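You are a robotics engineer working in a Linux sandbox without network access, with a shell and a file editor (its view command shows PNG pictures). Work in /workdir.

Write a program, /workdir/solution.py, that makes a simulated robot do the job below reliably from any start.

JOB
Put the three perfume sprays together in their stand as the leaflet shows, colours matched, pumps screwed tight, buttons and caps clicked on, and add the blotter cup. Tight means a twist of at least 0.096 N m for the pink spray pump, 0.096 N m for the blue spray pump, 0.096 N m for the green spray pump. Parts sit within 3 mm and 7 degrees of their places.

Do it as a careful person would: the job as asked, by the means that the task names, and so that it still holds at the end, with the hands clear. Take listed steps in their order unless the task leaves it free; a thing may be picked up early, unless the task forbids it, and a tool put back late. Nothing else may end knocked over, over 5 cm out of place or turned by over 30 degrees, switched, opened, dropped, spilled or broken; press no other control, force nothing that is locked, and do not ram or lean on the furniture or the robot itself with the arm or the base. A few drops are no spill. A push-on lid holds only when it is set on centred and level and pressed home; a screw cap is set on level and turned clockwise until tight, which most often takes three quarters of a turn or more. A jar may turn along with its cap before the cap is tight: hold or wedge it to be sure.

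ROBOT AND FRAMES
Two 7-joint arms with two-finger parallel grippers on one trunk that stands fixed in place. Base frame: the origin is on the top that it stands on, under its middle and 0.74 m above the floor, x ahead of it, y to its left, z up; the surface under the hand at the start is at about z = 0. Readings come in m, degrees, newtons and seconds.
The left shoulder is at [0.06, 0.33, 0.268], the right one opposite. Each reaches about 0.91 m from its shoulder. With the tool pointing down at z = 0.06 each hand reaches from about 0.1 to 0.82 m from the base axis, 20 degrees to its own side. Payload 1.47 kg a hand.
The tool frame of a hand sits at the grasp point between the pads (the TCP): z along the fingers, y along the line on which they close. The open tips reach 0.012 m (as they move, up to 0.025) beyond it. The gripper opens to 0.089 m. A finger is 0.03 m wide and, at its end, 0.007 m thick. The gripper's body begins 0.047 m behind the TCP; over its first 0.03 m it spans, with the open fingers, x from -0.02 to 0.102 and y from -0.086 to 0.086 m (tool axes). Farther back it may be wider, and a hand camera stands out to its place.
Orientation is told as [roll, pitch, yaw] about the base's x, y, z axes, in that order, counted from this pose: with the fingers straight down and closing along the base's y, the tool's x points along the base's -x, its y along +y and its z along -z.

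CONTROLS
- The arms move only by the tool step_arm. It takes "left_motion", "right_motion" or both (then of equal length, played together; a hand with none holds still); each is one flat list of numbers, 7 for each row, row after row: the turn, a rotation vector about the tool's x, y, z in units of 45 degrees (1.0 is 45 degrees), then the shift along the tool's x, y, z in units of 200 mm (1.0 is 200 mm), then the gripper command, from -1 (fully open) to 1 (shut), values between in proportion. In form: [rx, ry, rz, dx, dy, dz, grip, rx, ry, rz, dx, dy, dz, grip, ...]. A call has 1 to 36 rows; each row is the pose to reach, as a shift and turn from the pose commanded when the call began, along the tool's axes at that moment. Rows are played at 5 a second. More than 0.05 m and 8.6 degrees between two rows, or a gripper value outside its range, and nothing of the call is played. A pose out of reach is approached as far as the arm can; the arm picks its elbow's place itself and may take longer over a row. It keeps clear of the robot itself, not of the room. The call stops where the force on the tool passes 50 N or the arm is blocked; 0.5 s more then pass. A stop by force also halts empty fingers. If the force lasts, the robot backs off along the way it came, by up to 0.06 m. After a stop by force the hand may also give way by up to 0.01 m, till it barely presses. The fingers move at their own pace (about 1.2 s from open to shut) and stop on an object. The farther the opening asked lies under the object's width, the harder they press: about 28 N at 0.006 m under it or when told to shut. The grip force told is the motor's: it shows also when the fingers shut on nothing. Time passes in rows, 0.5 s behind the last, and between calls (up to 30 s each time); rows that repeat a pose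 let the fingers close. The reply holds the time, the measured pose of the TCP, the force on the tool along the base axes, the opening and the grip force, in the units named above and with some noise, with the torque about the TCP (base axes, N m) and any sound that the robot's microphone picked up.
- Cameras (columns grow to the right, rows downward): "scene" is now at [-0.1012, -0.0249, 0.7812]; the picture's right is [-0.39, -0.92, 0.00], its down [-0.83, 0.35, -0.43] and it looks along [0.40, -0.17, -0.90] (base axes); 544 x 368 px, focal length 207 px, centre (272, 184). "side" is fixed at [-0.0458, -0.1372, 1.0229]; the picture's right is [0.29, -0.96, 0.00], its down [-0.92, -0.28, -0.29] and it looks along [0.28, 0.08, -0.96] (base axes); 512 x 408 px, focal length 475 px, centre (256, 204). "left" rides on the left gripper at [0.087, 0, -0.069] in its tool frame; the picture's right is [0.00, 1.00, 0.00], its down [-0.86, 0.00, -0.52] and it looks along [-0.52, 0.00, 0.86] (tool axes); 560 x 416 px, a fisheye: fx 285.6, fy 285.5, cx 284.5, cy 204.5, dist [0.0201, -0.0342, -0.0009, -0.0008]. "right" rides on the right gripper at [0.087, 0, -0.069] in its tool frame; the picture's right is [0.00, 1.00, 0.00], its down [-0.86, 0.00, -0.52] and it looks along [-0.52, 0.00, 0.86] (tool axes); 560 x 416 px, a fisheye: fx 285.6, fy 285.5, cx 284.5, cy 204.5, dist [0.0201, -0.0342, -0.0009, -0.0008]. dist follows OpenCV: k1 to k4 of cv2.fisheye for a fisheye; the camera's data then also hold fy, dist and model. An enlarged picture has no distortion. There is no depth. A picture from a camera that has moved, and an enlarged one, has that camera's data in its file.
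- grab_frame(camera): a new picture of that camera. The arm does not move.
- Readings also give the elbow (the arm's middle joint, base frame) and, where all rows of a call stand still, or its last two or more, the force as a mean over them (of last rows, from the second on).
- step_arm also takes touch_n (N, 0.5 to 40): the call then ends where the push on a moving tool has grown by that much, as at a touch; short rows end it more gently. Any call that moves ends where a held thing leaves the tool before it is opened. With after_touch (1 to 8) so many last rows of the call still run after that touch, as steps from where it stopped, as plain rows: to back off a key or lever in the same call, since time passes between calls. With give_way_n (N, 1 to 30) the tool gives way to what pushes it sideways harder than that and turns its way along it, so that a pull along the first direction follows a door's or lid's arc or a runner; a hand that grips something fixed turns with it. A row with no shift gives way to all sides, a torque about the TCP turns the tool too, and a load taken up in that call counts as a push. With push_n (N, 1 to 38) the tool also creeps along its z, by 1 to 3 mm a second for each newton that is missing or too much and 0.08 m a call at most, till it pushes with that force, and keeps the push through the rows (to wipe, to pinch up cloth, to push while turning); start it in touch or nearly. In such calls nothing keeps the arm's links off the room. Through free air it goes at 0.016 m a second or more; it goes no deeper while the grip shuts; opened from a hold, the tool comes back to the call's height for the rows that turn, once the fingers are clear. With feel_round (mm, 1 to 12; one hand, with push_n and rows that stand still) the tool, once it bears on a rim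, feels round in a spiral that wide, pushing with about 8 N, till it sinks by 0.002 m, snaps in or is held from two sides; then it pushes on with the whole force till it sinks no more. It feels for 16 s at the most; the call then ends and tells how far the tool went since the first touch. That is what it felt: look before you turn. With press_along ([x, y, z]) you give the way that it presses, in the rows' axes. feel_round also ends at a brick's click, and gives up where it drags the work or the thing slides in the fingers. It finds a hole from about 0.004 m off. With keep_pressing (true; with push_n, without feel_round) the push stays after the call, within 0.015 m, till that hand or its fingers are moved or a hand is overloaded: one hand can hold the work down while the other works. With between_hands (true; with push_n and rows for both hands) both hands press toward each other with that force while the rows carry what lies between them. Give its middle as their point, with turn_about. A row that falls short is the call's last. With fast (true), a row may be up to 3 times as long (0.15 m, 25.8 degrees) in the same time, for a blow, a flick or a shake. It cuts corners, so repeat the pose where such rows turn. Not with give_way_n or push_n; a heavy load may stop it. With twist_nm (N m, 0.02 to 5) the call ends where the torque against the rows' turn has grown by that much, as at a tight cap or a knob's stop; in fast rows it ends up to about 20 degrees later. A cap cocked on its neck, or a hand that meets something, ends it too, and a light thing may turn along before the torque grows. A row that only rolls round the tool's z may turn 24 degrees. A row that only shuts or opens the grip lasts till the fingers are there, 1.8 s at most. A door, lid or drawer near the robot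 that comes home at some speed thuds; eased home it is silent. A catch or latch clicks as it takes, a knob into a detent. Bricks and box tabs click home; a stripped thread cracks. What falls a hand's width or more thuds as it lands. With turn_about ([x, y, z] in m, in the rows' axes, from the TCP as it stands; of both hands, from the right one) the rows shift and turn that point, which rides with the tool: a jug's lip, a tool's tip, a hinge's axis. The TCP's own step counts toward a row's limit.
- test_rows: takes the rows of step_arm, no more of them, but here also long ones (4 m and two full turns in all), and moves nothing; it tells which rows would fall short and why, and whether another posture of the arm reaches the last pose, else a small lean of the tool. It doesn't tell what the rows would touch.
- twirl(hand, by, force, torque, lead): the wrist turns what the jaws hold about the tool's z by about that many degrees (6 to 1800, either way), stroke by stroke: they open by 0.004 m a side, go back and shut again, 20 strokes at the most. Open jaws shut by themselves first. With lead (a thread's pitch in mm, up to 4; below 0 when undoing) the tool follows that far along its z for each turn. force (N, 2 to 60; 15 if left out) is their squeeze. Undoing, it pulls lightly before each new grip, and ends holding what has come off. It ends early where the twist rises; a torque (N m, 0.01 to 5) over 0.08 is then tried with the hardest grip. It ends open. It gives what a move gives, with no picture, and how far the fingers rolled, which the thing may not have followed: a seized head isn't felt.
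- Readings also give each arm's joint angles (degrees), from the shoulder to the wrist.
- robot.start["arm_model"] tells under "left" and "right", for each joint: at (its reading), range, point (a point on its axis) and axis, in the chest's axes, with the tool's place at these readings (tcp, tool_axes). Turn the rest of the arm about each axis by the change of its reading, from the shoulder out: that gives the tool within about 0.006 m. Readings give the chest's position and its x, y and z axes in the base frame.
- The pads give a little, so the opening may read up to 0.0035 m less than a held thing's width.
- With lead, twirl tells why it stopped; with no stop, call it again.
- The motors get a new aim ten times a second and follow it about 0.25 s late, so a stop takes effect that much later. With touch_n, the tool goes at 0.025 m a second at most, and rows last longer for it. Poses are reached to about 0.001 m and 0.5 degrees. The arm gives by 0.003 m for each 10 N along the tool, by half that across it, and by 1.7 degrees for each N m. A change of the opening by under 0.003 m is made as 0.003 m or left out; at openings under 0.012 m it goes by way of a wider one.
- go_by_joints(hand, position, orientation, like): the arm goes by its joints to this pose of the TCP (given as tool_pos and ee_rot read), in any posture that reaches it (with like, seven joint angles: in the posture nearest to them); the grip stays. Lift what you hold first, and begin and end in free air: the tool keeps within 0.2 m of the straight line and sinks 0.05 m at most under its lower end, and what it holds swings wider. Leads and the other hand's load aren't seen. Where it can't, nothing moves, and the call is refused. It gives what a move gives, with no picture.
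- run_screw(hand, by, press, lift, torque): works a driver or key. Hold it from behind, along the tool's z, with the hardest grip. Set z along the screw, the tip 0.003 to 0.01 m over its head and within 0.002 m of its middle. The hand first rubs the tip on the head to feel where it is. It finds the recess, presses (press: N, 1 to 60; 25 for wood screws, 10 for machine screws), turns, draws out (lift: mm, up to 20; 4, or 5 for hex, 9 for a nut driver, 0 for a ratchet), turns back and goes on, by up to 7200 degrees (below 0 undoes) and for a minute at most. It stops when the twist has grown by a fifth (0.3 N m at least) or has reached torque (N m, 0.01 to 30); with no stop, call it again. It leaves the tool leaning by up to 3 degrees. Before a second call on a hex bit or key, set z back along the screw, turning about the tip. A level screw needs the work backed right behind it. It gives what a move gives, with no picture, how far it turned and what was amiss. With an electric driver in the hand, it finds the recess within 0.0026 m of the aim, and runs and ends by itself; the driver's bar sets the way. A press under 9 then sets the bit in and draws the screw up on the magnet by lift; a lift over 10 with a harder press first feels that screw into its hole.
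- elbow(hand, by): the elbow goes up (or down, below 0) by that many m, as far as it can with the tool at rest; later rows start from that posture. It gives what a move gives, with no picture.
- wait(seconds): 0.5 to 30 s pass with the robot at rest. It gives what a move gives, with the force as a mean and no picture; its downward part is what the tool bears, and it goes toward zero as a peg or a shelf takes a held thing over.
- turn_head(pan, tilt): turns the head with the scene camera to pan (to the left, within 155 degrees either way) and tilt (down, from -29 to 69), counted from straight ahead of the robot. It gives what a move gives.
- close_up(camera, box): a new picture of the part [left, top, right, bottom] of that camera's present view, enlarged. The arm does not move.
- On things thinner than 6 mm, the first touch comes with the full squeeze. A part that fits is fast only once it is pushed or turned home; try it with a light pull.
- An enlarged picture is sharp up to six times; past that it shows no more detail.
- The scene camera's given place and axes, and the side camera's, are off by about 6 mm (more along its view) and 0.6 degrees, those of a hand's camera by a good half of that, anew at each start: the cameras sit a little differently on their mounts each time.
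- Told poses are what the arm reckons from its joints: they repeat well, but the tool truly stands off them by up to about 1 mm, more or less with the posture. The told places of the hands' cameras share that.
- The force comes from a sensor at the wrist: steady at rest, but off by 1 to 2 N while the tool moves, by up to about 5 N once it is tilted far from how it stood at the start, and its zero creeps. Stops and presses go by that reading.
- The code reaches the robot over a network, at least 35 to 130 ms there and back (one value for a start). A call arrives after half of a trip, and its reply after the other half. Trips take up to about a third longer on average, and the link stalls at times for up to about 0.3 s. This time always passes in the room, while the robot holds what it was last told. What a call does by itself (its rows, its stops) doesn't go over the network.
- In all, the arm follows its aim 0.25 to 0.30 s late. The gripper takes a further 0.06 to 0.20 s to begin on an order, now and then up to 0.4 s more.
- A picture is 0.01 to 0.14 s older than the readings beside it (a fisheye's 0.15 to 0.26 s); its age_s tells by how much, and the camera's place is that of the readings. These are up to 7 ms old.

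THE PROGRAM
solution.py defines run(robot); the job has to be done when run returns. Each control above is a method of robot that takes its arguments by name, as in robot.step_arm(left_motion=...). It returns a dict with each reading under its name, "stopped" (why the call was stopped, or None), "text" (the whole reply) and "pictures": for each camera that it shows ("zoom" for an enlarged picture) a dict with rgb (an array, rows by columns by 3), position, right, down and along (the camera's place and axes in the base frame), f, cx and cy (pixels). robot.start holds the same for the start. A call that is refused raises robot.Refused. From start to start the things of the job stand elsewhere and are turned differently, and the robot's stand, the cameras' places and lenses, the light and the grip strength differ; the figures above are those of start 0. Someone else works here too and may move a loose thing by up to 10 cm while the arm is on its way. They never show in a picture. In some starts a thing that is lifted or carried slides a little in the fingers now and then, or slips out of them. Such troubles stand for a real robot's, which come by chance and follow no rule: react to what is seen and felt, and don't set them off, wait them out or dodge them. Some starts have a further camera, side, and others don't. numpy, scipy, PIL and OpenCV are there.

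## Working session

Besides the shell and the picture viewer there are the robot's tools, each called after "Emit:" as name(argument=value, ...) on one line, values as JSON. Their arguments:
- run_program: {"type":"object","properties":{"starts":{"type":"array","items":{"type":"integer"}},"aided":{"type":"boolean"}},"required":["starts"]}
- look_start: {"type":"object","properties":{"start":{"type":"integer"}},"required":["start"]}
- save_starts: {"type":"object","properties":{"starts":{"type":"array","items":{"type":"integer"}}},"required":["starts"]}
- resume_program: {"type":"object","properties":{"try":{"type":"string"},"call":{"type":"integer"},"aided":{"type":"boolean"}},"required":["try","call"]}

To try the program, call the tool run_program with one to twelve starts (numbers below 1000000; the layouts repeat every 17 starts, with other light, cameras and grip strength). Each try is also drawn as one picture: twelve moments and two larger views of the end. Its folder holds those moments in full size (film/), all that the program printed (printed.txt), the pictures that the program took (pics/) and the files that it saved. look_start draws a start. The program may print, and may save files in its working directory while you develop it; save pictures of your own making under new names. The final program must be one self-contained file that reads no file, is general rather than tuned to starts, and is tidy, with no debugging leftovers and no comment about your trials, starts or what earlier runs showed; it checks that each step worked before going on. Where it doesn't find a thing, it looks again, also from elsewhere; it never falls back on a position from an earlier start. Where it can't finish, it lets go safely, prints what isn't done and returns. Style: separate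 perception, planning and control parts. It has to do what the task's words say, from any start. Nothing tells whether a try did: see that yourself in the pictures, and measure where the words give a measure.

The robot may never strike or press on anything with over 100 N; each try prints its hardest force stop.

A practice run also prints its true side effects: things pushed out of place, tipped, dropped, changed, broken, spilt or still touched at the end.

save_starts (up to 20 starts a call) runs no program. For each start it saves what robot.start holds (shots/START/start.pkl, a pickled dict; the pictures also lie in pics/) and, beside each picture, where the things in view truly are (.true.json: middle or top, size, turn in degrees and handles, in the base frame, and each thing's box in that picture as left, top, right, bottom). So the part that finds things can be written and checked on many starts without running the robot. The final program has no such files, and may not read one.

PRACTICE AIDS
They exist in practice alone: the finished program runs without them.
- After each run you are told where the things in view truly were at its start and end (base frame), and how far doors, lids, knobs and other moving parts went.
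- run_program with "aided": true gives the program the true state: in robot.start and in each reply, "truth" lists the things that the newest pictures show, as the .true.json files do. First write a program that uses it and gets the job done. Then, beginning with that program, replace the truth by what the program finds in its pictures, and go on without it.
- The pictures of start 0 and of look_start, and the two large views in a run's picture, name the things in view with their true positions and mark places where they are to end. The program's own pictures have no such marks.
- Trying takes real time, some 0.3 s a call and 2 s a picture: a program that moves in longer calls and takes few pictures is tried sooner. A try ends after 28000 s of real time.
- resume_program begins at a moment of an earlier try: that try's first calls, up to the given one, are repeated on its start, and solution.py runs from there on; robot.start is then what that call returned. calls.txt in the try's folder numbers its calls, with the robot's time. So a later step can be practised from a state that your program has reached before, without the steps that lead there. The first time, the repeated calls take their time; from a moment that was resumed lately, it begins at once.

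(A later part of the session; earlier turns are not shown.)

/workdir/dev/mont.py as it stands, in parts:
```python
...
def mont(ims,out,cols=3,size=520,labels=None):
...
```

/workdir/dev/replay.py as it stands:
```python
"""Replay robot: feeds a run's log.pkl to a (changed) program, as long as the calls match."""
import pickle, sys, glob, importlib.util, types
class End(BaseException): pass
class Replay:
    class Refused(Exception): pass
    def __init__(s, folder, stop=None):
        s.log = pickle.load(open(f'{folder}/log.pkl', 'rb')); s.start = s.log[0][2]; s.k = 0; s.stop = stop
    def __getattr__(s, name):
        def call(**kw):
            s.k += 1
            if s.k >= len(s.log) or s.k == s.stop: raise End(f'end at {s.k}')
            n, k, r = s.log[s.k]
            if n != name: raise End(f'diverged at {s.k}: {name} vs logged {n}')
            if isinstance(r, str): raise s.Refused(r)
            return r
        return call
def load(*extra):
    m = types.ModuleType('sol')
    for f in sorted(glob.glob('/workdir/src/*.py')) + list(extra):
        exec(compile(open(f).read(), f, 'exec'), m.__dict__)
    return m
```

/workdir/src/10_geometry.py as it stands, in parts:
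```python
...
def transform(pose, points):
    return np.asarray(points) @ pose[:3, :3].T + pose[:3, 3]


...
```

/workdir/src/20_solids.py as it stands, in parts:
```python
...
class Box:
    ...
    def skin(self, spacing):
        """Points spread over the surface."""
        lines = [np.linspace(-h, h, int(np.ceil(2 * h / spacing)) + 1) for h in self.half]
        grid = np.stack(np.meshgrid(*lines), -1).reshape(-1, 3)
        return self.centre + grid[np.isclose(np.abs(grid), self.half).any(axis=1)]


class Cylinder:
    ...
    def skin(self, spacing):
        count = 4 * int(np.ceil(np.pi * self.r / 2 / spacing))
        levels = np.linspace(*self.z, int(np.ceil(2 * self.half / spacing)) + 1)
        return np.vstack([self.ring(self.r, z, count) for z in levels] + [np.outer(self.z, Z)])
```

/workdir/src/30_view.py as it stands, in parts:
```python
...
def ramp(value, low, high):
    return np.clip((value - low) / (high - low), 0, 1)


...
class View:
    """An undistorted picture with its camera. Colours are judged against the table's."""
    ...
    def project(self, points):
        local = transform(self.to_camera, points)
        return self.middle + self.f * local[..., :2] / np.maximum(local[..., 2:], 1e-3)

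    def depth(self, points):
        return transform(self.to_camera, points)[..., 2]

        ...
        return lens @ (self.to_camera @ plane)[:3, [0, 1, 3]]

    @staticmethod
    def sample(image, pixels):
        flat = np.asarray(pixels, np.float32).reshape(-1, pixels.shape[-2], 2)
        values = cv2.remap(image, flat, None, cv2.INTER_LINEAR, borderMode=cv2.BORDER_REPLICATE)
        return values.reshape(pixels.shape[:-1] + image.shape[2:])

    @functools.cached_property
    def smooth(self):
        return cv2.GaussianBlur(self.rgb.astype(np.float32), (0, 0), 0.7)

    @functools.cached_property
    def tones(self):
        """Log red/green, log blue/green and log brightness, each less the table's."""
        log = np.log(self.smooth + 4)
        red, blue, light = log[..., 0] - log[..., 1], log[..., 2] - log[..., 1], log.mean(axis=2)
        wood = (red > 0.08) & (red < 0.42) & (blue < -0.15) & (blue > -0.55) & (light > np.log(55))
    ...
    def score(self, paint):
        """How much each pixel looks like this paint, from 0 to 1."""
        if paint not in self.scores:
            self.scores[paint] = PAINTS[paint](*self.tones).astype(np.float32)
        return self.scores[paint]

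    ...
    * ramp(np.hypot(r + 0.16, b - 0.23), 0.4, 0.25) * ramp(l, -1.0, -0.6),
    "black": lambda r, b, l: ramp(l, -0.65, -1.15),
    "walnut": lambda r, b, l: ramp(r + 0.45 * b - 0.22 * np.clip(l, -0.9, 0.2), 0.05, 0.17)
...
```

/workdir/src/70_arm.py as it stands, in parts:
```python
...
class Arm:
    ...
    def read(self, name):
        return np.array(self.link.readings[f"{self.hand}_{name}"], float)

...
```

Emit:
run_program(starts=[26,27,28,29,30,31,32,33], aided=true)

```text
start 26: the program ran to its end; ended at 75 s after 64 calls; force stops 0; side effects: none; picture: runs/017_start26/film.png
truly, at the start (base frame, m): marble perfume stand middle [0.306, -0.109, 0.014], turned -84.0 degrees; pink perfume bottle middle [0.426, -0.096, 0.031], turned 60.0 degrees; blue perfume bottle middle [0.324, 0.08, 0.031], turned 57.0 degrees; green perfume bottle middle [0.22, -0.106, 0.031], turned -89.0 degrees; blotter cup middle [0.186, -0.343, 0.042], turned -33.0 degrees; pink spray pump middle [0.31, -0.467, 0.012], turned 127.0 degrees; pink spray button middle [0.396, 0.031, 0.007], turned 137.0 degrees; pink spray cap middle [0.223, 0.06, 0.014], turned -52.0 degrees; blue spray pump middle [0.243, -0.171, 0.012], turned -32.0 degrees; blue spray button middle [0.258, 0.165, 0.007], turned -103.0 degrees; blue spray cap middle [0.373, 0.211, 0.014], turned -148.0 degrees; green spray pump middle [0.41, -0.261, 0.012], turned 107.0 degrees; green spray button middle [0.424, -0.185, 0.007], turned 7.0 degrees; green spray cap middle [0.311, 0.187, 0.014], turned -63.0 degrees; powder brush middle [0.445, -0.517, 0.034], turned -90.0 degrees; pump holder middle [0.32, -0.29, 0.025], turned -90.0 degrees
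truly, at the end (base frame, m): marble perfume stand middle [0.306, -0.109, 0.014], turned -84.0 degrees; pink perfume bottle middle [0.426, -0.096, 0.031], turned 60.0 degrees; blue perfume bottle middle [0.324, 0.08, 0.031], turned 57.0 degrees; green perfume bottle middle [0.22, -0.106, 0.031], turned -89.0 degrees; blotter cup middle [0.186, -0.343, 0.042], turned -33.0 degrees; pink spray pump middle [0.31, -0.467, 0.012], turned 127.0 degrees; pink spray button middle [0.396, 0.031, 0.007], turned 137.0 degrees; pink spray cap middle [0.223, 0.06, 0.014], turned -52.0 degrees; blue spray pump middle [0.243, -0.171, 0.012], turned -32.0 degrees; blue spray button middle [0.258, 0.165, 0.007], turned -103.0 degrees; blue spray cap middle [0.373, 0.211, 0.014], turned -148.0 degrees; green spray pump middle [0.41, -0.261, 0.012], turned 107.0 degrees; green spray button middle [0.424, -0.185, 0.007], turned 7.0 degrees; green spray cap middle [0.311, 0.187, 0.014], turned -63.0 degrees; stepped side middle [0.215, 0.625, 0.083], turned -90.0 degrees; stepped side middle [0.215, 0.67, 0.083], turned -90.0 degrees

start 27: the program ran to its end; ended at 69 s after 64 calls; force stops 0; side effects: none; picture: runs/017_start27/film.png
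truly, at the start (base frame, m): marble perfume stand middle [0.314, -0.054, 0.014], turned 11.0 degrees; pink perfume bottle middle [0.182, 0.234, 0.031], turned 88.0 degrees; blue perfume bottle middle [0.372, 0.114, 0.031], turned -65.0 degrees; green perfume bottle middle [0.384, 0.191, 0.031], turned 91.0 degrees; blotter cup middle [0.145, -0.194, 0.042], turned 73.0 degrees; pink spray pump middle [0.211, -0.449, 0.012], turned -41.0 degrees; pink spray button middle [0.118, -0.066, 0.007], turned -55.0 degrees; pink spray cap middle [0.409, 0.044, 0.014], turned -124.0 degrees; blue spray pump middle [0.41, -0.181, 0.012], turned -51.0 degrees; blue spray button middle [0.148, 0.121, 0.007], turned -100.0 degrees; blue spray cap middle [0.212, -0.225, 0.014], turned 16.0 degrees; green spray pump middle [0.345, -0.267, 0.012], turned -11.0 degrees; green spray button middle [0.256, -0.223, 0.007], turned -84.0 degrees; green spray cap middle [0.141, -0.025, 0.014], turned -50.0 degrees; perfume spray leaflet middle [0.59, -0.078, 0.133], turned -91.0 degrees; pump holder middle [0.244, -0.333, 0.025], turned -80.0 degrees
truly, at the end (base frame, m): marble perfume stand middle [0.314, -0.054, 0.014], turned 11.0 degrees; pink perfume bottle middle [0.182, 0.234, 0.031], turned 88.0 degrees; blue perfume bottle middle [0.372, 0.114, 0.031], turned -65.0 degrees; green perfume bottle middle [0.384, 0.191, 0.031], turned 91.0 degrees; blotter cup middle [0.145, -0.194, 0.042], turned 73.0 degrees; pink spray pump middle [0.211, -0.449, 0.012], turned -41.0 degrees; pink spray button middle [0.118, -0.066, 0.007], turned -55.0 degrees; pink spray cap middle [0.409, 0.044, 0.014], turned -124.0 degrees; blue spray pump middle [0.41, -0.181, 0.012], turned -51.0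 degrees; blue spray button middle [0.148, 0.121, 0.007], turned -100.0 degrees; blue spray cap middle [0.212, -0.225, 0.014], turned 16.0 degrees; green spray pump middle [0.345, -0.267, 0.012], turned -11.0 degrees; green spray button middle [0.256, -0.223, 0.007], turned -84.0 degrees; green spray cap middle [0.141, -0.025, 0.014], turned -50.0 degrees; stepped side middle [0.215, 0.62, 0.083], turned -90.0 degrees; stepped side middle [0.215, 0.575, 0.083], turned -90.0 degrees

start 28: the program ran to its end; ended at 73 s after 64 calls; force stops 0; side effects: none; picture: runs/017_start28/film.png
truly, at the start (base frame, m): marble perfume stand middle [0.329, -0.069, 0.014], turned -92.0 degrees; pink perfume bottle middle [0.18, -0.107, 0.031], turned -69.0 degrees; blue perfume bottle middle [0.319, 0.113, 0.031], turned -82.0 degrees; green perfume bottle middle [0.276, 0.237, 0.031], turned -86.0 degrees; blotter cup middle [0.457, -0.207, 0.042], turned -18.0 degrees; pink spray pump middle [0.417, -0.135, 0.012], turned 60.0 degrees; pink spray button middle [0.261, -0.005, 0.007], turned 149.0 degrees; pink spray cap middle [0.164, 0.04, 0.014], turned -47.0 degrees; blue spray pump middle [0.195, -0.362, 0.012], turned -70.0 degrees; blue spray button middle [0.125, -0.229, 0.007], turned 144.0 degrees; blue spray cap middle [0.139, 0.096, 0.014], turned -164.0 degrees; green spray pump middle [0.252, -0.127, 0.012], turned 172.0 degrees; green spray button middle [0.102, -0.12, 0.007], turned 10.0 degrees; green spray cap middle [0.481, 0.145, 0.014], turned 92.0 degrees; pump holder middle [0.32, -0.29, 0.025], turned -90.0 degrees; perfume spray leaflet middle [0.614, -0.13, 0.133], turned -92.0 degrees
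truly, at the end (base frame, m): marble perfume stand middle [0.329, -0.069, 0.014], turned -92.0 degrees; pink perfume bottle middle [0.18, -0.107, 0.031], turned -69.0 degrees; blue perfume bottle middle [0.319, 0.113, 0.031], turned -82.0 degrees; green perfume bottle middle [0.276, 0.237, 0.031], turned -86.0 degrees; blotter cup middle [0.457, -0.207, 0.042], turned -18.0 degrees; pink spray pump middle [0.417, -0.135, 0.012], turned 60.0 degrees; pink spray button middle [0.261, -0.005, 0.007], turned 149.0 degrees; pink spray cap middle [0.164, 0.04, 0.014], turned -47.0 degrees; blue spray pump middle [0.195, -0.362, 0.012], turned -70.0 degrees; blue spray button middle [0.125, -0.229, 0.007], turned 144.0 degrees; blue spray cap middle [0.139, 0.096, 0.014], turned -164.0 degrees; green spray pump middle [0.252, -0.127, 0.012], turned 172.0 degrees; green spray button middle [0.102, -0.12, 0.007], turned 10.0 degrees; green spray cap middle [0.481, 0.145, 0.014], turned 92.0 degrees; stepped side middle [0.215, 0.625, 0.083], turned -90.0 degrees; stepped side middle [0.215, 0.67, 0.083], turned -90.0 degrees

start 29: the program ran to its end; ended at 71 s after 64 calls; force stops 0; side effects: none; picture: runs/017_start29/film.png
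truly, at the start (base frame, m): marble perfume stand middle [0.36, -0.027, 0.014], turned -85.0 degrees; pink perfume bottle middle [0.359, 0.285, 0.031], turned -65.0 degrees; blue perfume bottle middle [0.222, 0.085, 0.031], turned -77.0 degrees; green perfume bottle middle [0.171, 0.264, 0.031], turned 129.0 degrees; blotter cup middle [0.127, -0.062, 0.042], turned 53.0 degrees; pink spray pump middle [0.28, -0.254, 0.02], turned 107.0 degrees; pink spray button middle [0.181, -0.299, 0.007], turned 167.0 degrees; pink spray cap middle [0.133, 0.129, 0.014], turned 42.0 degrees; blue spray pump middle [0.473, -0.198, 0.012], turned -169.0 degrees; blue spray button middle [0.236, -0.09, 0.007], turned -131.0 degrees; blue spray cap middle [0.342, 0.165, 0.014], turned -138.0 degrees; green spray pump middle [0.234, -0.192, 0.02], turned 4.0 degrees; green spray button middle [0.28, -0.089, 0.007], turned -42.0 degrees; green spray cap middle [0.111, 0.032, 0.014], turned 118.0 degrees; perfume spray leaflet middle [0.586, 0.027, 0.133], turned -85.0 degrees; pump holder middle [0.309, -0.214, 0.025], turned -87.0 degrees
truly, at the end (base frame, m): marble perfume stand middle [0.36, -0.027, 0.014], turned -85.0 degrees; pink perfume bottle middle [0.359, 0.285, 0.031], turned -65.0 degrees; blue perfume bottle middle [0.222, 0.085, 0.031], turned -77.0 degrees; green perfume bottle middle [0.171, 0.264, 0.031], turned 129.0 degrees; blotter cup middle [0.127, -0.062, 0.042], turned 53.0 degrees; pink spray pump middle [0.28, -0.254, 0.02], turned 107.0 degrees; pink spray button middle [0.181, -0.299, 0.007], turned 167.0 degrees; pink spray cap middle [0.133, 0.129, 0.014], turned 42.0 degrees; blue spray pump middle [0.473, -0.198, 0.012], turned -169.0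 degrees; blue spray button middle [0.236, -0.09, 0.007], turned -131.0 degrees; blue spray cap middle [0.342, 0.165, 0.014], turned -138.0 degrees; green spray pump middle [0.234, -0.192, 0.02], turned 4.0 degrees; green spray button middle [0.28, -0.089, 0.007], turned -42.0 degrees; green spray cap middle [0.111, 0.032, 0.014], turned 118.0 degrees; stepped side middle [0.215, 0.675, 0.083], turned -90.0 degrees; tester stand sign middle [0.215, 0.63, 0.039], turned -180.0 degrees

start 30: the program ran to its end; ended at 72 s after 64 calls; force stops 0; side effects: none; picture: runs/017_start30/film.png
truly, at the start (base frame, m): marble perfume stand middle [0.325, -0.095, 0.014], turned -90.0 degrees; pink perfume bottle middle [0.32, 0.073, 0.031], turned 83.0 degrees; blue perfume bottle middle [0.216, -0.112, 0.031], turned -25.0 degrees; green perfume bottle middle [0.147, -0.141, 0.031], turned -165.0 degrees; blotter cup middle [0.201, -0.183, 0.042], turned 90.0 degrees; pink spray pump middle [0.182, -0.272, 0.012], turned -70.0 degrees; pink spray button middle [0.191, 0.149, 0.007], turned -7.0 degrees; pink spray cap middle [0.403, 0.174, 0.014], turned 61.0 degrees; blue spray pump middle [0.408, -0.034, 0.012], turned 39.0 degrees; blue spray button middle [0.088, 0.034, 0.007], turned 34.0 degrees; blue spray cap middle [0.559, 0.132, 0.014], turned 53.0 degrees; green spray pump middle [0.147, -0.046, 0.012], turned -89.0 degrees; green spray button middle [0.204, 0.003, 0.007], turned -174.0 degrees; green spray cap middle [0.082, 0.12, 0.014], turned -148.0 degrees; perfume spray leaflet middle [0.578, -0.16, 0.133], turned -97.0 degrees; pump holder middle [0.32, -0.29, 0.025], turned -90.0 degrees
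truly, at the end (base frame, m): marble perfume stand middle [0.325, -0.095, 0.014], turned -90.0 degrees; pink perfume bottle middle [0.32, 0.073, 0.031], turned 83.0 degrees; blue perfume bottle middle [0.216, -0.112, 0.031], turned -25.0 degrees; green perfume bottle middle [0.147, -0.141, 0.031], turned -165.0 degrees; blotter cup middle [0.201, -0.183, 0.042], turned 90.0 degrees; pink spray pump middle [0.182, -0.272, 0.012], turned -70.0 degrees; pink spray button middle [0.191, 0.149, 0.007], turned -7.0 degrees; pink spray cap middle [0.403, 0.174, 0.014], turned 61.0 degrees; blue spray pump middle [0.408, -0.034, 0.012], turned 39.0 degrees; blue spray button middle [0.088, 0.034, 0.007], turned 34.0 degrees; blue spray cap middle [0.559, 0.132, 0.014], turned 53.0 degrees; green spray pump middle [0.147, -0.046, 0.012], turned -89.0 degrees; green spray button middle [0.204, 0.003, 0.007], turned -174.0 degrees; green spray cap middle [0.082, 0.12, 0.014], turned -148.0 degrees; stepped side middle [0.215, 0.625, 0.083], turned -90.0 degrees; stepped side middle [0.215, 0.67, 0.083], turned -90.0 degrees

start 31: the program ran to its end; ended at 70 s after 64 calls; force stops 0; side effects: none; picture: runs/017_start31/film.png
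truly, at the start (base frame, m): marble perfume stand middle [0.325, 0.005, 0.014], turned -90.0 degrees; pink perfume bottle middle [0.298, 0.21, 0.031], turned -48.0 degrees; blue perfume bottle middle [0.317, 0.296, 0.031], turned 152.0 degrees; green perfume bottle middle [0.167, 0.12, 0.031], turned -138.0 degrees; blotter cup middle [0.437, -0.065, 0.042], turned 88.0 degrees; pink spray pump middle [0.224, -0.056, 0.012], turned 85.0 degrees; pink spray button middle [0.261, -0.003, 0.007], turned -175.0 degrees; pink spray cap middle [0.182, 0.221, 0.014], turned -40.0 degrees; blue spray pump middle [0.428, 0.07, 0.012], turned -108.0 degrees; blue spray button middle [0.401, 0.143, 0.007], turned 86.0 degrees; blue spray cap middle [0.44, 0.169, 0.014], turned 18.0 degrees; green spray pump middle [0.433, -0.273, 0.012], turned -174.0 degrees; green spray button middle [0.209, -0.138, 0.007], turned 25.0 degrees; green spray cap middle [0.239, 0.039, 0.014], turned 179.0 degrees; perfume spray leaflet middle [0.588, 0.06, 0.133], turned -88.0 degrees; pump holder middle [0.32, -0.19, 0.025], turned -90.0 degrees
truly, at the end (base frame, m): marble perfume stand middle [0.325, 0.005, 0.014], turned -90.0 degrees; pink perfume bottle middle [0.298, 0.21, 0.031], turned -48.0 degrees; blue perfume bottle middle [0.317, 0.296, 0.031], turned 152.0 degrees; green perfume bottle middle [0.167, 0.12, 0.031], turned -138.0 degrees; blotter cup middle [0.437, -0.065, 0.042], turned 88.0 degrees; pink spray pump middle [0.224, -0.056, 0.012], turned 85.0 degrees; pink spray button middle [0.261, -0.003, 0.007], turned -175.0 degrees; pink spray cap middle [0.182, 0.221, 0.014], turned -40.0 degrees; blue spray pump middle [0.428, 0.07, 0.012], turned -108.0 degrees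; blue spray button middle [0.401, 0.143, 0.007], turned 86.0 degrees; blue spray cap middle [0.44, 0.169, 0.014], turned 18.0 degrees; green spray pump middle [0.433, -0.273, 0.012], turned -174.0 degrees; green spray button middle [0.209, -0.138, 0.007], turned 25.0 degrees; green spray cap middle [0.239, 0.039, 0.014], turned 179.0 degrees; stepped side middle [0.215, 0.725, 0.083], turned -90.0 degrees; tester stand sign middle [0.215, 0.68, 0.039], turned -180.0 degrees

start 32: the program ran to its end; ended at 68 s after 64 calls; force stops 0; side effects: none; picture: runs/017_start32/film.png
truly, at the start (base frame, m): marble perfume stand middle [0.31, -0.01, 0.014], turned 1.0 degrees; pink perfume bottle middle [0.122, 0.193, 0.031], turned 38.0 degrees; blue perfume bottle middle [0.389, 0.279, 0.031], turned -98.0 degrees; green perfume bottle middle [0.423, 0.086, 0.031], turned 71.0 degrees; blotter cup middle [0.343, -0.279, 0.042], turned -107.0 degrees; pink spray pump middle [0.342, -0.16, 0.012], turned 114.0 degrees; pink spray button middle [0.395, -0.1, 0.007], turned 50.0 degrees; pink spray cap middle [0.321, 0.16, 0.014], turned 35.0 degrees; blue spray pump middle [0.27, -0.119, 0.012], turned 113.0 degrees; blue spray button middle [0.167, 0.196, 0.007], turned -172.0 degrees; blue spray cap middle [0.409, 0.164, 0.014], turned -128.0 degrees; green spray pump middle [0.406, -0.12, 0.012], turned -98.0 degrees; green spray button middle [0.243, 0.195, 0.007], turned 153.0 degrees; green spray cap middle [0.255, 0.099, 0.014], turned -167.0 degrees; pump holder middle [0.338, -0.204, 0.025], turned -88.0 degrees; perfume spray leaflet middle [0.59, 0.076, 0.133], turned -83.0 degrees
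truly, at the end (base frame, m): marble perfume stand middle [0.31, -0.01, 0.014], turned 1.0 degrees; pink perfume bottle middle [0.122, 0.193, 0.031], turned 38.0 degrees; blue perfume bottle middle [0.389, 0.279, 0.031], turned -98.0 degrees; green perfume bottle middle [0.423, 0.086, 0.031], turned 71.0 degrees; blotter cup middle [0.343, -0.279, 0.042], turned -107.0 degrees; pink spray pump middle [0.342, -0.16, 0.012], turned 114.0 degrees; pink spray button middle [0.395, -0.1, 0.007], turned 50.0 degrees; pink spray cap middle [0.321, 0.16, 0.014], turned 35.0 degrees; blue spray pump middle [0.27, -0.119, 0.012], turned 113.0 degrees; blue spray button middle [0.167, 0.196, 0.007], turned -172.0 degrees; blue spray cap middle [0.409, 0.164, 0.014], turned -128.0 degrees; green spray pump middle [0.406, -0.12, 0.012], turned -98.0 degrees; green spray button middle [0.243, 0.195, 0.007], turned 153.0 degrees; green spray cap middle [0.255, 0.099, 0.014], turned -167.0 degrees; stepped side middle [0.215, 0.725, 0.083], turned -90.0 degrees; tester stand sign middle [0.215, 0.68, 0.039], turned -180.0 degrees

start 33: the program ran to its end; ended at 72 s after 64 calls; force stops 0; side effects: none; picture: runs/017_start33/film.png
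truly, at the start (base frame, m): marble perfume stand middle [0.318, 0.002, 0.014], turned -88.0 degrees; pink perfume bottle middle [0.172, 0.192, 0.031], turned -6.0 degrees; blue perfume bottle middle [0.44, 0.153, 0.031], turned -173.0 degrees; green perfume bottle middle [0.426, 0.101, 0.031], turned -42.0 degrees; blotter cup middle [0.303, -0.292, 0.042], turned 160.0 degrees; pink spray pump middle [0.325, -0.36, 0.012], turned 73.0 degrees; pink spray button middle [0.09, -0.168, 0.007], turned -151.0 degrees; pink spray cap middle [0.123, 0.021, 0.014], turned -142.0 degrees; blue spray pump middle [0.219, -0.08, 0.012], turned -6.0 degrees; blue spray button middle [0.191, 0.115, 0.007], turned -136.0 degrees; blue spray cap middle [0.205, 0.374, 0.014], turned 172.0 degrees; green spray pump middle [0.155, -0.157, 0.012], turned -80.0 degrees; green spray button middle [0.25, -0.282, 0.007], turned 109.0 degrees; green spray cap middle [0.394, 0.244, 0.014], turned -73.0 degrees; powder brush middle [0.445, -0.417, 0.034], turned -90.0 degrees; orange eyeshadow pan middle [0.372, -0.384, 0.008], turned -90.0 degrees
truly, at the end (base frame, m): marble perfume stand middle [0.318, 0.002, 0.014], turned -88.0 degrees; pink perfume bottle middle [0.172, 0.192, 0.031], turned -6.0 degrees; blue perfume bottle middle [0.44, 0.153, 0.031], turned -173.0 degrees; green perfume bottle middle [0.426, 0.101, 0.031], turned -42.0 degrees; blotter cup middle [0.303, -0.292, 0.042], turned 160.0 degrees; pink spray pump middle [0.325, -0.36, 0.012], turned 73.0 degrees; pink spray button middle [0.09, -0.168, 0.007], turned -151.0 degrees; pink spray cap middle [0.123, 0.021, 0.014], turned -142.0 degrees; blue spray pump middle [0.219, -0.08, 0.012], turned -6.0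 degrees; blue spray button middle [0.191, 0.115, 0.007], turned -136.0 degrees; blue spray cap middle [0.205, 0.374, 0.014], turned 172.0 degrees; green spray pump middle [0.155, -0.157, 0.012], turned -80.0 degrees; green spray button middle [0.25, -0.282, 0.007], turned 109.0 degrees; green spray cap middle [0.394, 0.244, 0.014], turned -73.0 degrees; stepped side middle [0.215, 0.725, 0.083], turned -90.0 degrees; tester stand sign middle [0.215, 0.68, 0.039], turned -180.0 degrees
```

```bash
cd /workdir && grep -h calibrated runs/01[67]_*/dev.txt | tr '\n' ';' ; grep -h False runs/01[67]_*/dev.txt | head; cat > dev/data.py <<'E'
import sys, glob, pickle, numpy as np
sys.path.insert(0,'/workdir/dev')
from replay import load
from mont import mont
def folder(s): return sorted(glob.glob(f'/workdir/runs/01[567]_start{s}'))[-1]
def views(m,s): return [m.View(*v) for v in pickle.load(open(folder(s)+'/views.pkl','rb'))]
def raw_truth(s):
    d={}
    for n,k,r in pickle.load(open(folder(s)+'/log.pkl','rb')):
        if isinstance(r,dict) and r.get('truth'):
            for t in r['truth']: d.setdefault(t['name'],t)
    return d
E
python3 - <<'E'
import sys; sys.path.insert(0,'/workdir/dev')
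from data import *
t=raw_truth(29)
print(t.keys()); print(t['pink spray pump']); print(t['marble perfume stand'])
m=load(); V=views(m,29)
mont([v.rgb for v in V],'/workdir/dev/a.png',5,380,[str(i) for i in range(14)])
E
cat dev/mont.py
```

```text
[15] calibrated True [-0.0037  0.0007  0.0088];[44] calibrated True [ 0.0033 -0.0013 -0.0019];[14] calibrated True [-0.0011  0.0016 -0.0013];[43] calibrated True [ 0.0004  0.0002 -0.0004];[15] calibrated True [-0.0043 -0.0005 -0.0008];[44] calibrated True [-0.0016 -0.0022 -0.0012];[15] calibrated True [0.002  0.0018 0.007 ];[44] calibrated True [-0.0007 -0.0017  0.0032];[15] calibrated True [-0.0013  0.002  -0.0004];[44] calibrated True [ 0.0017 -0.0011 -0.0019];[15] calibrated True [-0.0019  0.0019  0.0056];[44] calibrated True [-0.0021 -0.0012  0.0068];[15] calibrated True [-0.006  -0.0001  0.0089];[44] calibrated True [-0.0005 -0.0012  0.0013];[15] calibrated True [-0.0004  0.0023 -0.0036];[44] calibrated True [-0.0003 -0.0002  0.0036];[15] calibrated True [ 0.     -0.0011  0.0016];[44] calibrated True [-0.0021 -0.0004  0.0026];[15] calibrated True [-0.0012  0.0003 -0.0022];[44] calibrated True [ 0.002  -0.0006 -0.0032];[15] calibrated True [-0.0013  0.0003 -0.0004];[44] calibrated True [-0.0028  0.0007  0.0028];[15] calibrated True [ 0.0016  0.0013 -0.0005];[44] calibrated True [ 0.0034 -0.0038  0.0064];[15] calibrated True [-0.0085  0.0019 -0.0002];[44] calibrated True [0.0019 0.0025 0.0028];[15] calibrated True [-0.0041 -0.0011 -0.0002];[44] calibrated True [ 0.0042  0.0049 -0.0046];[15] calibrated True [-0.0014 -0.0015  0.0013];[44] calibrated True [ 0.     -0.0005 -0.0011];[15] calibrated True [-0.0023  0.0027  0.0035];[44] calibrated True [-0.002  -0.0024 -0.0022];[15] calibrated True [ 0.0029 -0.0047 -0.0034];[44] calibrated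 True [-0.0042  0.0002 -0.001 ];dict_keys(['marble perfume stand', 'pink perfume bottle', 'blue perfume bottle', 'green perfume bottle', 'blotter cup', 'pink spray pump', 'pink spray button', 'pink spray cap', 'blue spray pump', 'blue spray button', 'blue spray cap', 'green spray pump', 'green spray button', 'green spray cap', 'perfume spray leaflet', 'pump holder', 'powder brush', 'brown eyeshadow pan', 'tester palette', 'tester stand sign', 'stepped side'])
{'name': 'pink spray pump', 'centre': [0.28, -0.254, 0.02], 'size': [0.024, 0.024, 0.063], 'yaw': 107.0, 'tilt': 90, 'foot_top_z': [0.008, 0.032]}
{'name': 'marble perfume stand', 'centre': [0.36, -0.027, 0.014], 'size': [0.25, 0.072, 0.028], 'yaw': -85.0, 'tilt': 0, 'foot_top_z': [0.0, 0.028]}
import cv2,numpy as np,glob,sys
def mont(ims,out,cols=3,size=520,labels=None):
    t=[]
    for i,im in enumerate(ims):
        if isinstance(im,str): 
            lab=im.split('/')[-1][:-4]; im=cv2.imread(im)
        else: lab=labels[i] if labels else str(i)
        s=size/max(im.shape[:2]); im=cv2.resize(im,None,fx=s,fy=s,interpolation=cv2.INTER_AREA if s<1 else cv2.INTER_CUBIC)
        c=np.zeros((size,size,3),np.uint8); c[:im.shape[0],:im.shape[1]]=im[:size,:size]
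        cv2.putText(c,str(lab),(4,16),0,0.5,(0,255,255),1); t.append(c)
    while len(t)%cols: t.append(np.zeros_like(t[0]))
    cv2.imwrite(out,np.vstack([np.hstack(t[i:i+cols]) for i in range(0,len(t),cols)]))
if __name__=='__main__':
    mont(sys.argv[3:],'/workdir/dev/a.png',int(sys.argv[1]),int(sys.argv[2]))
```

View /workdir/dev/a.png

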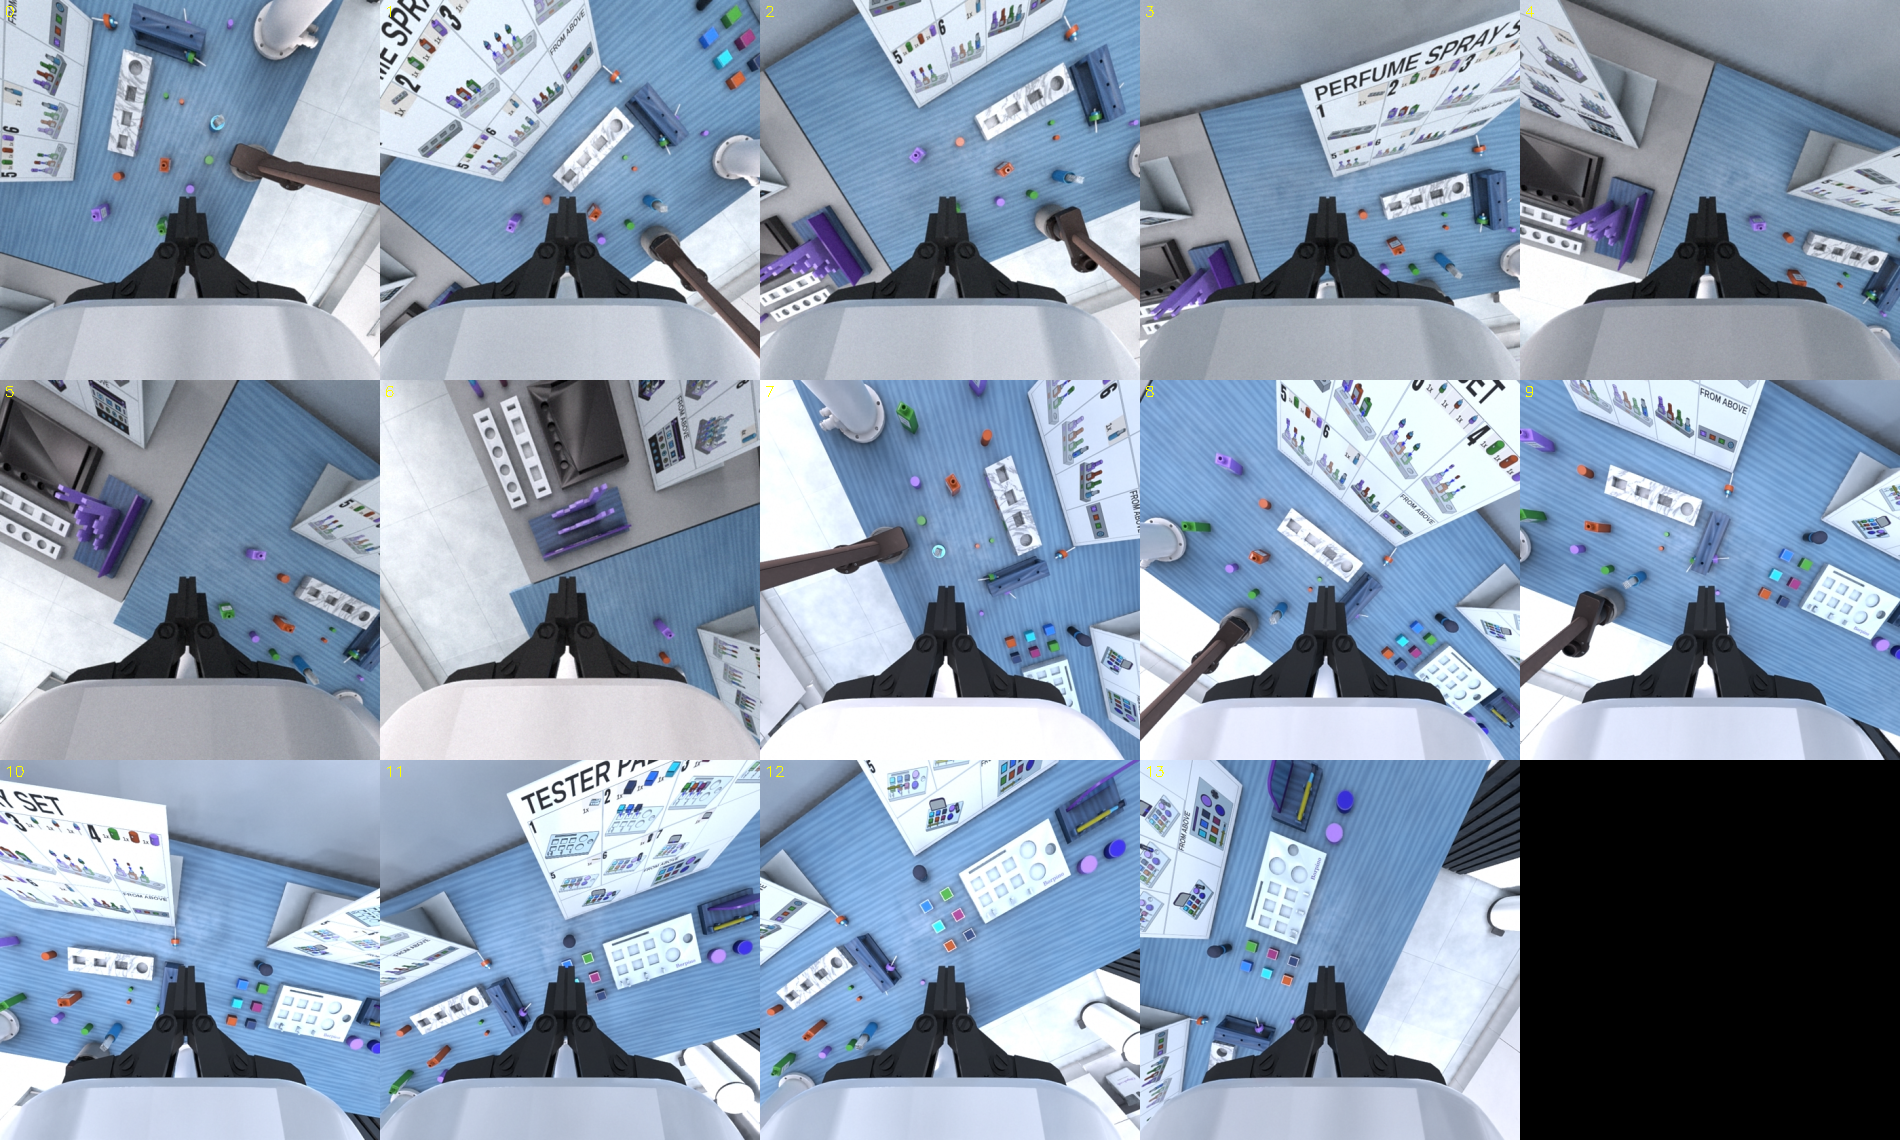

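```bash
cd /workdir
python3 - <<'E'
p='/workdir/src/30_view.py'; s=open(p).read()
s=s.replace('''    @functools.cached_property
    def smooth(self):''','''    def paint_over(self, image, thing, value, margin):
        """Fill the thing's silhouette, grown by a margin in pixels."""
        for solid in thing.solids:
            points = transform(thing.pose, solid.skin(0.008))
            points = points[self.depth(points) > 0.025]
            if len(points) > 2:
                hull = cv2.convexHull(self.project(points).round().astype(np.int32))
                cv2.fillConvexPoly(image, hull, value)
                cv2.polylines(image, [hull], True, value, 2 * margin + 1)

    @functools.cached_property
    def unblocked(self):
        """1 where the picture shows the room, 0 where the gripper is in the way."""
        mask = np.ones(self.rgb.shape[:2], np.float32)
        for blocker in self.blockers:
            self.paint_over(mask, blocker, 0, 5)
        return mask

    @functools.cached_property
    def smooth(self):''')
s=s.replace('''    "black": lambda''','''    "table": lambda r, b, l: ramp(np.hypot(r + 0.45 * b, 0.45 * (b - 0.45 * r) - 0.04 * l), 0.11, 0.06)
    * ramp(l, -0.85, -0.6) * ramp(l, 0.55, 0.4),
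    "black": lambda''')
open(p,'w').write(s)
E
cat > dev/t2.py <<'E'
import sys; sys.path.insert(0,'/workdir/dev')
from data import *
m=load(); ims=[]
for s,k in ((29,0),(22,2),(25,4),(20,9),(26,11),(33,12)):
    v=views(m,s)[k]
    ims+= [(v.rgb*(0.5+0.5*v.unblocked[...,None])).astype(np.uint8)[...,::-1], (np.dstack([v.score(p) for p in ('white','table','walnut')])*255).astype(np.uint8)]
mont(ims,'/workdir/dev/a.png',4,470)
E
python3 dev/t2.py
```

```text
(no output)
```

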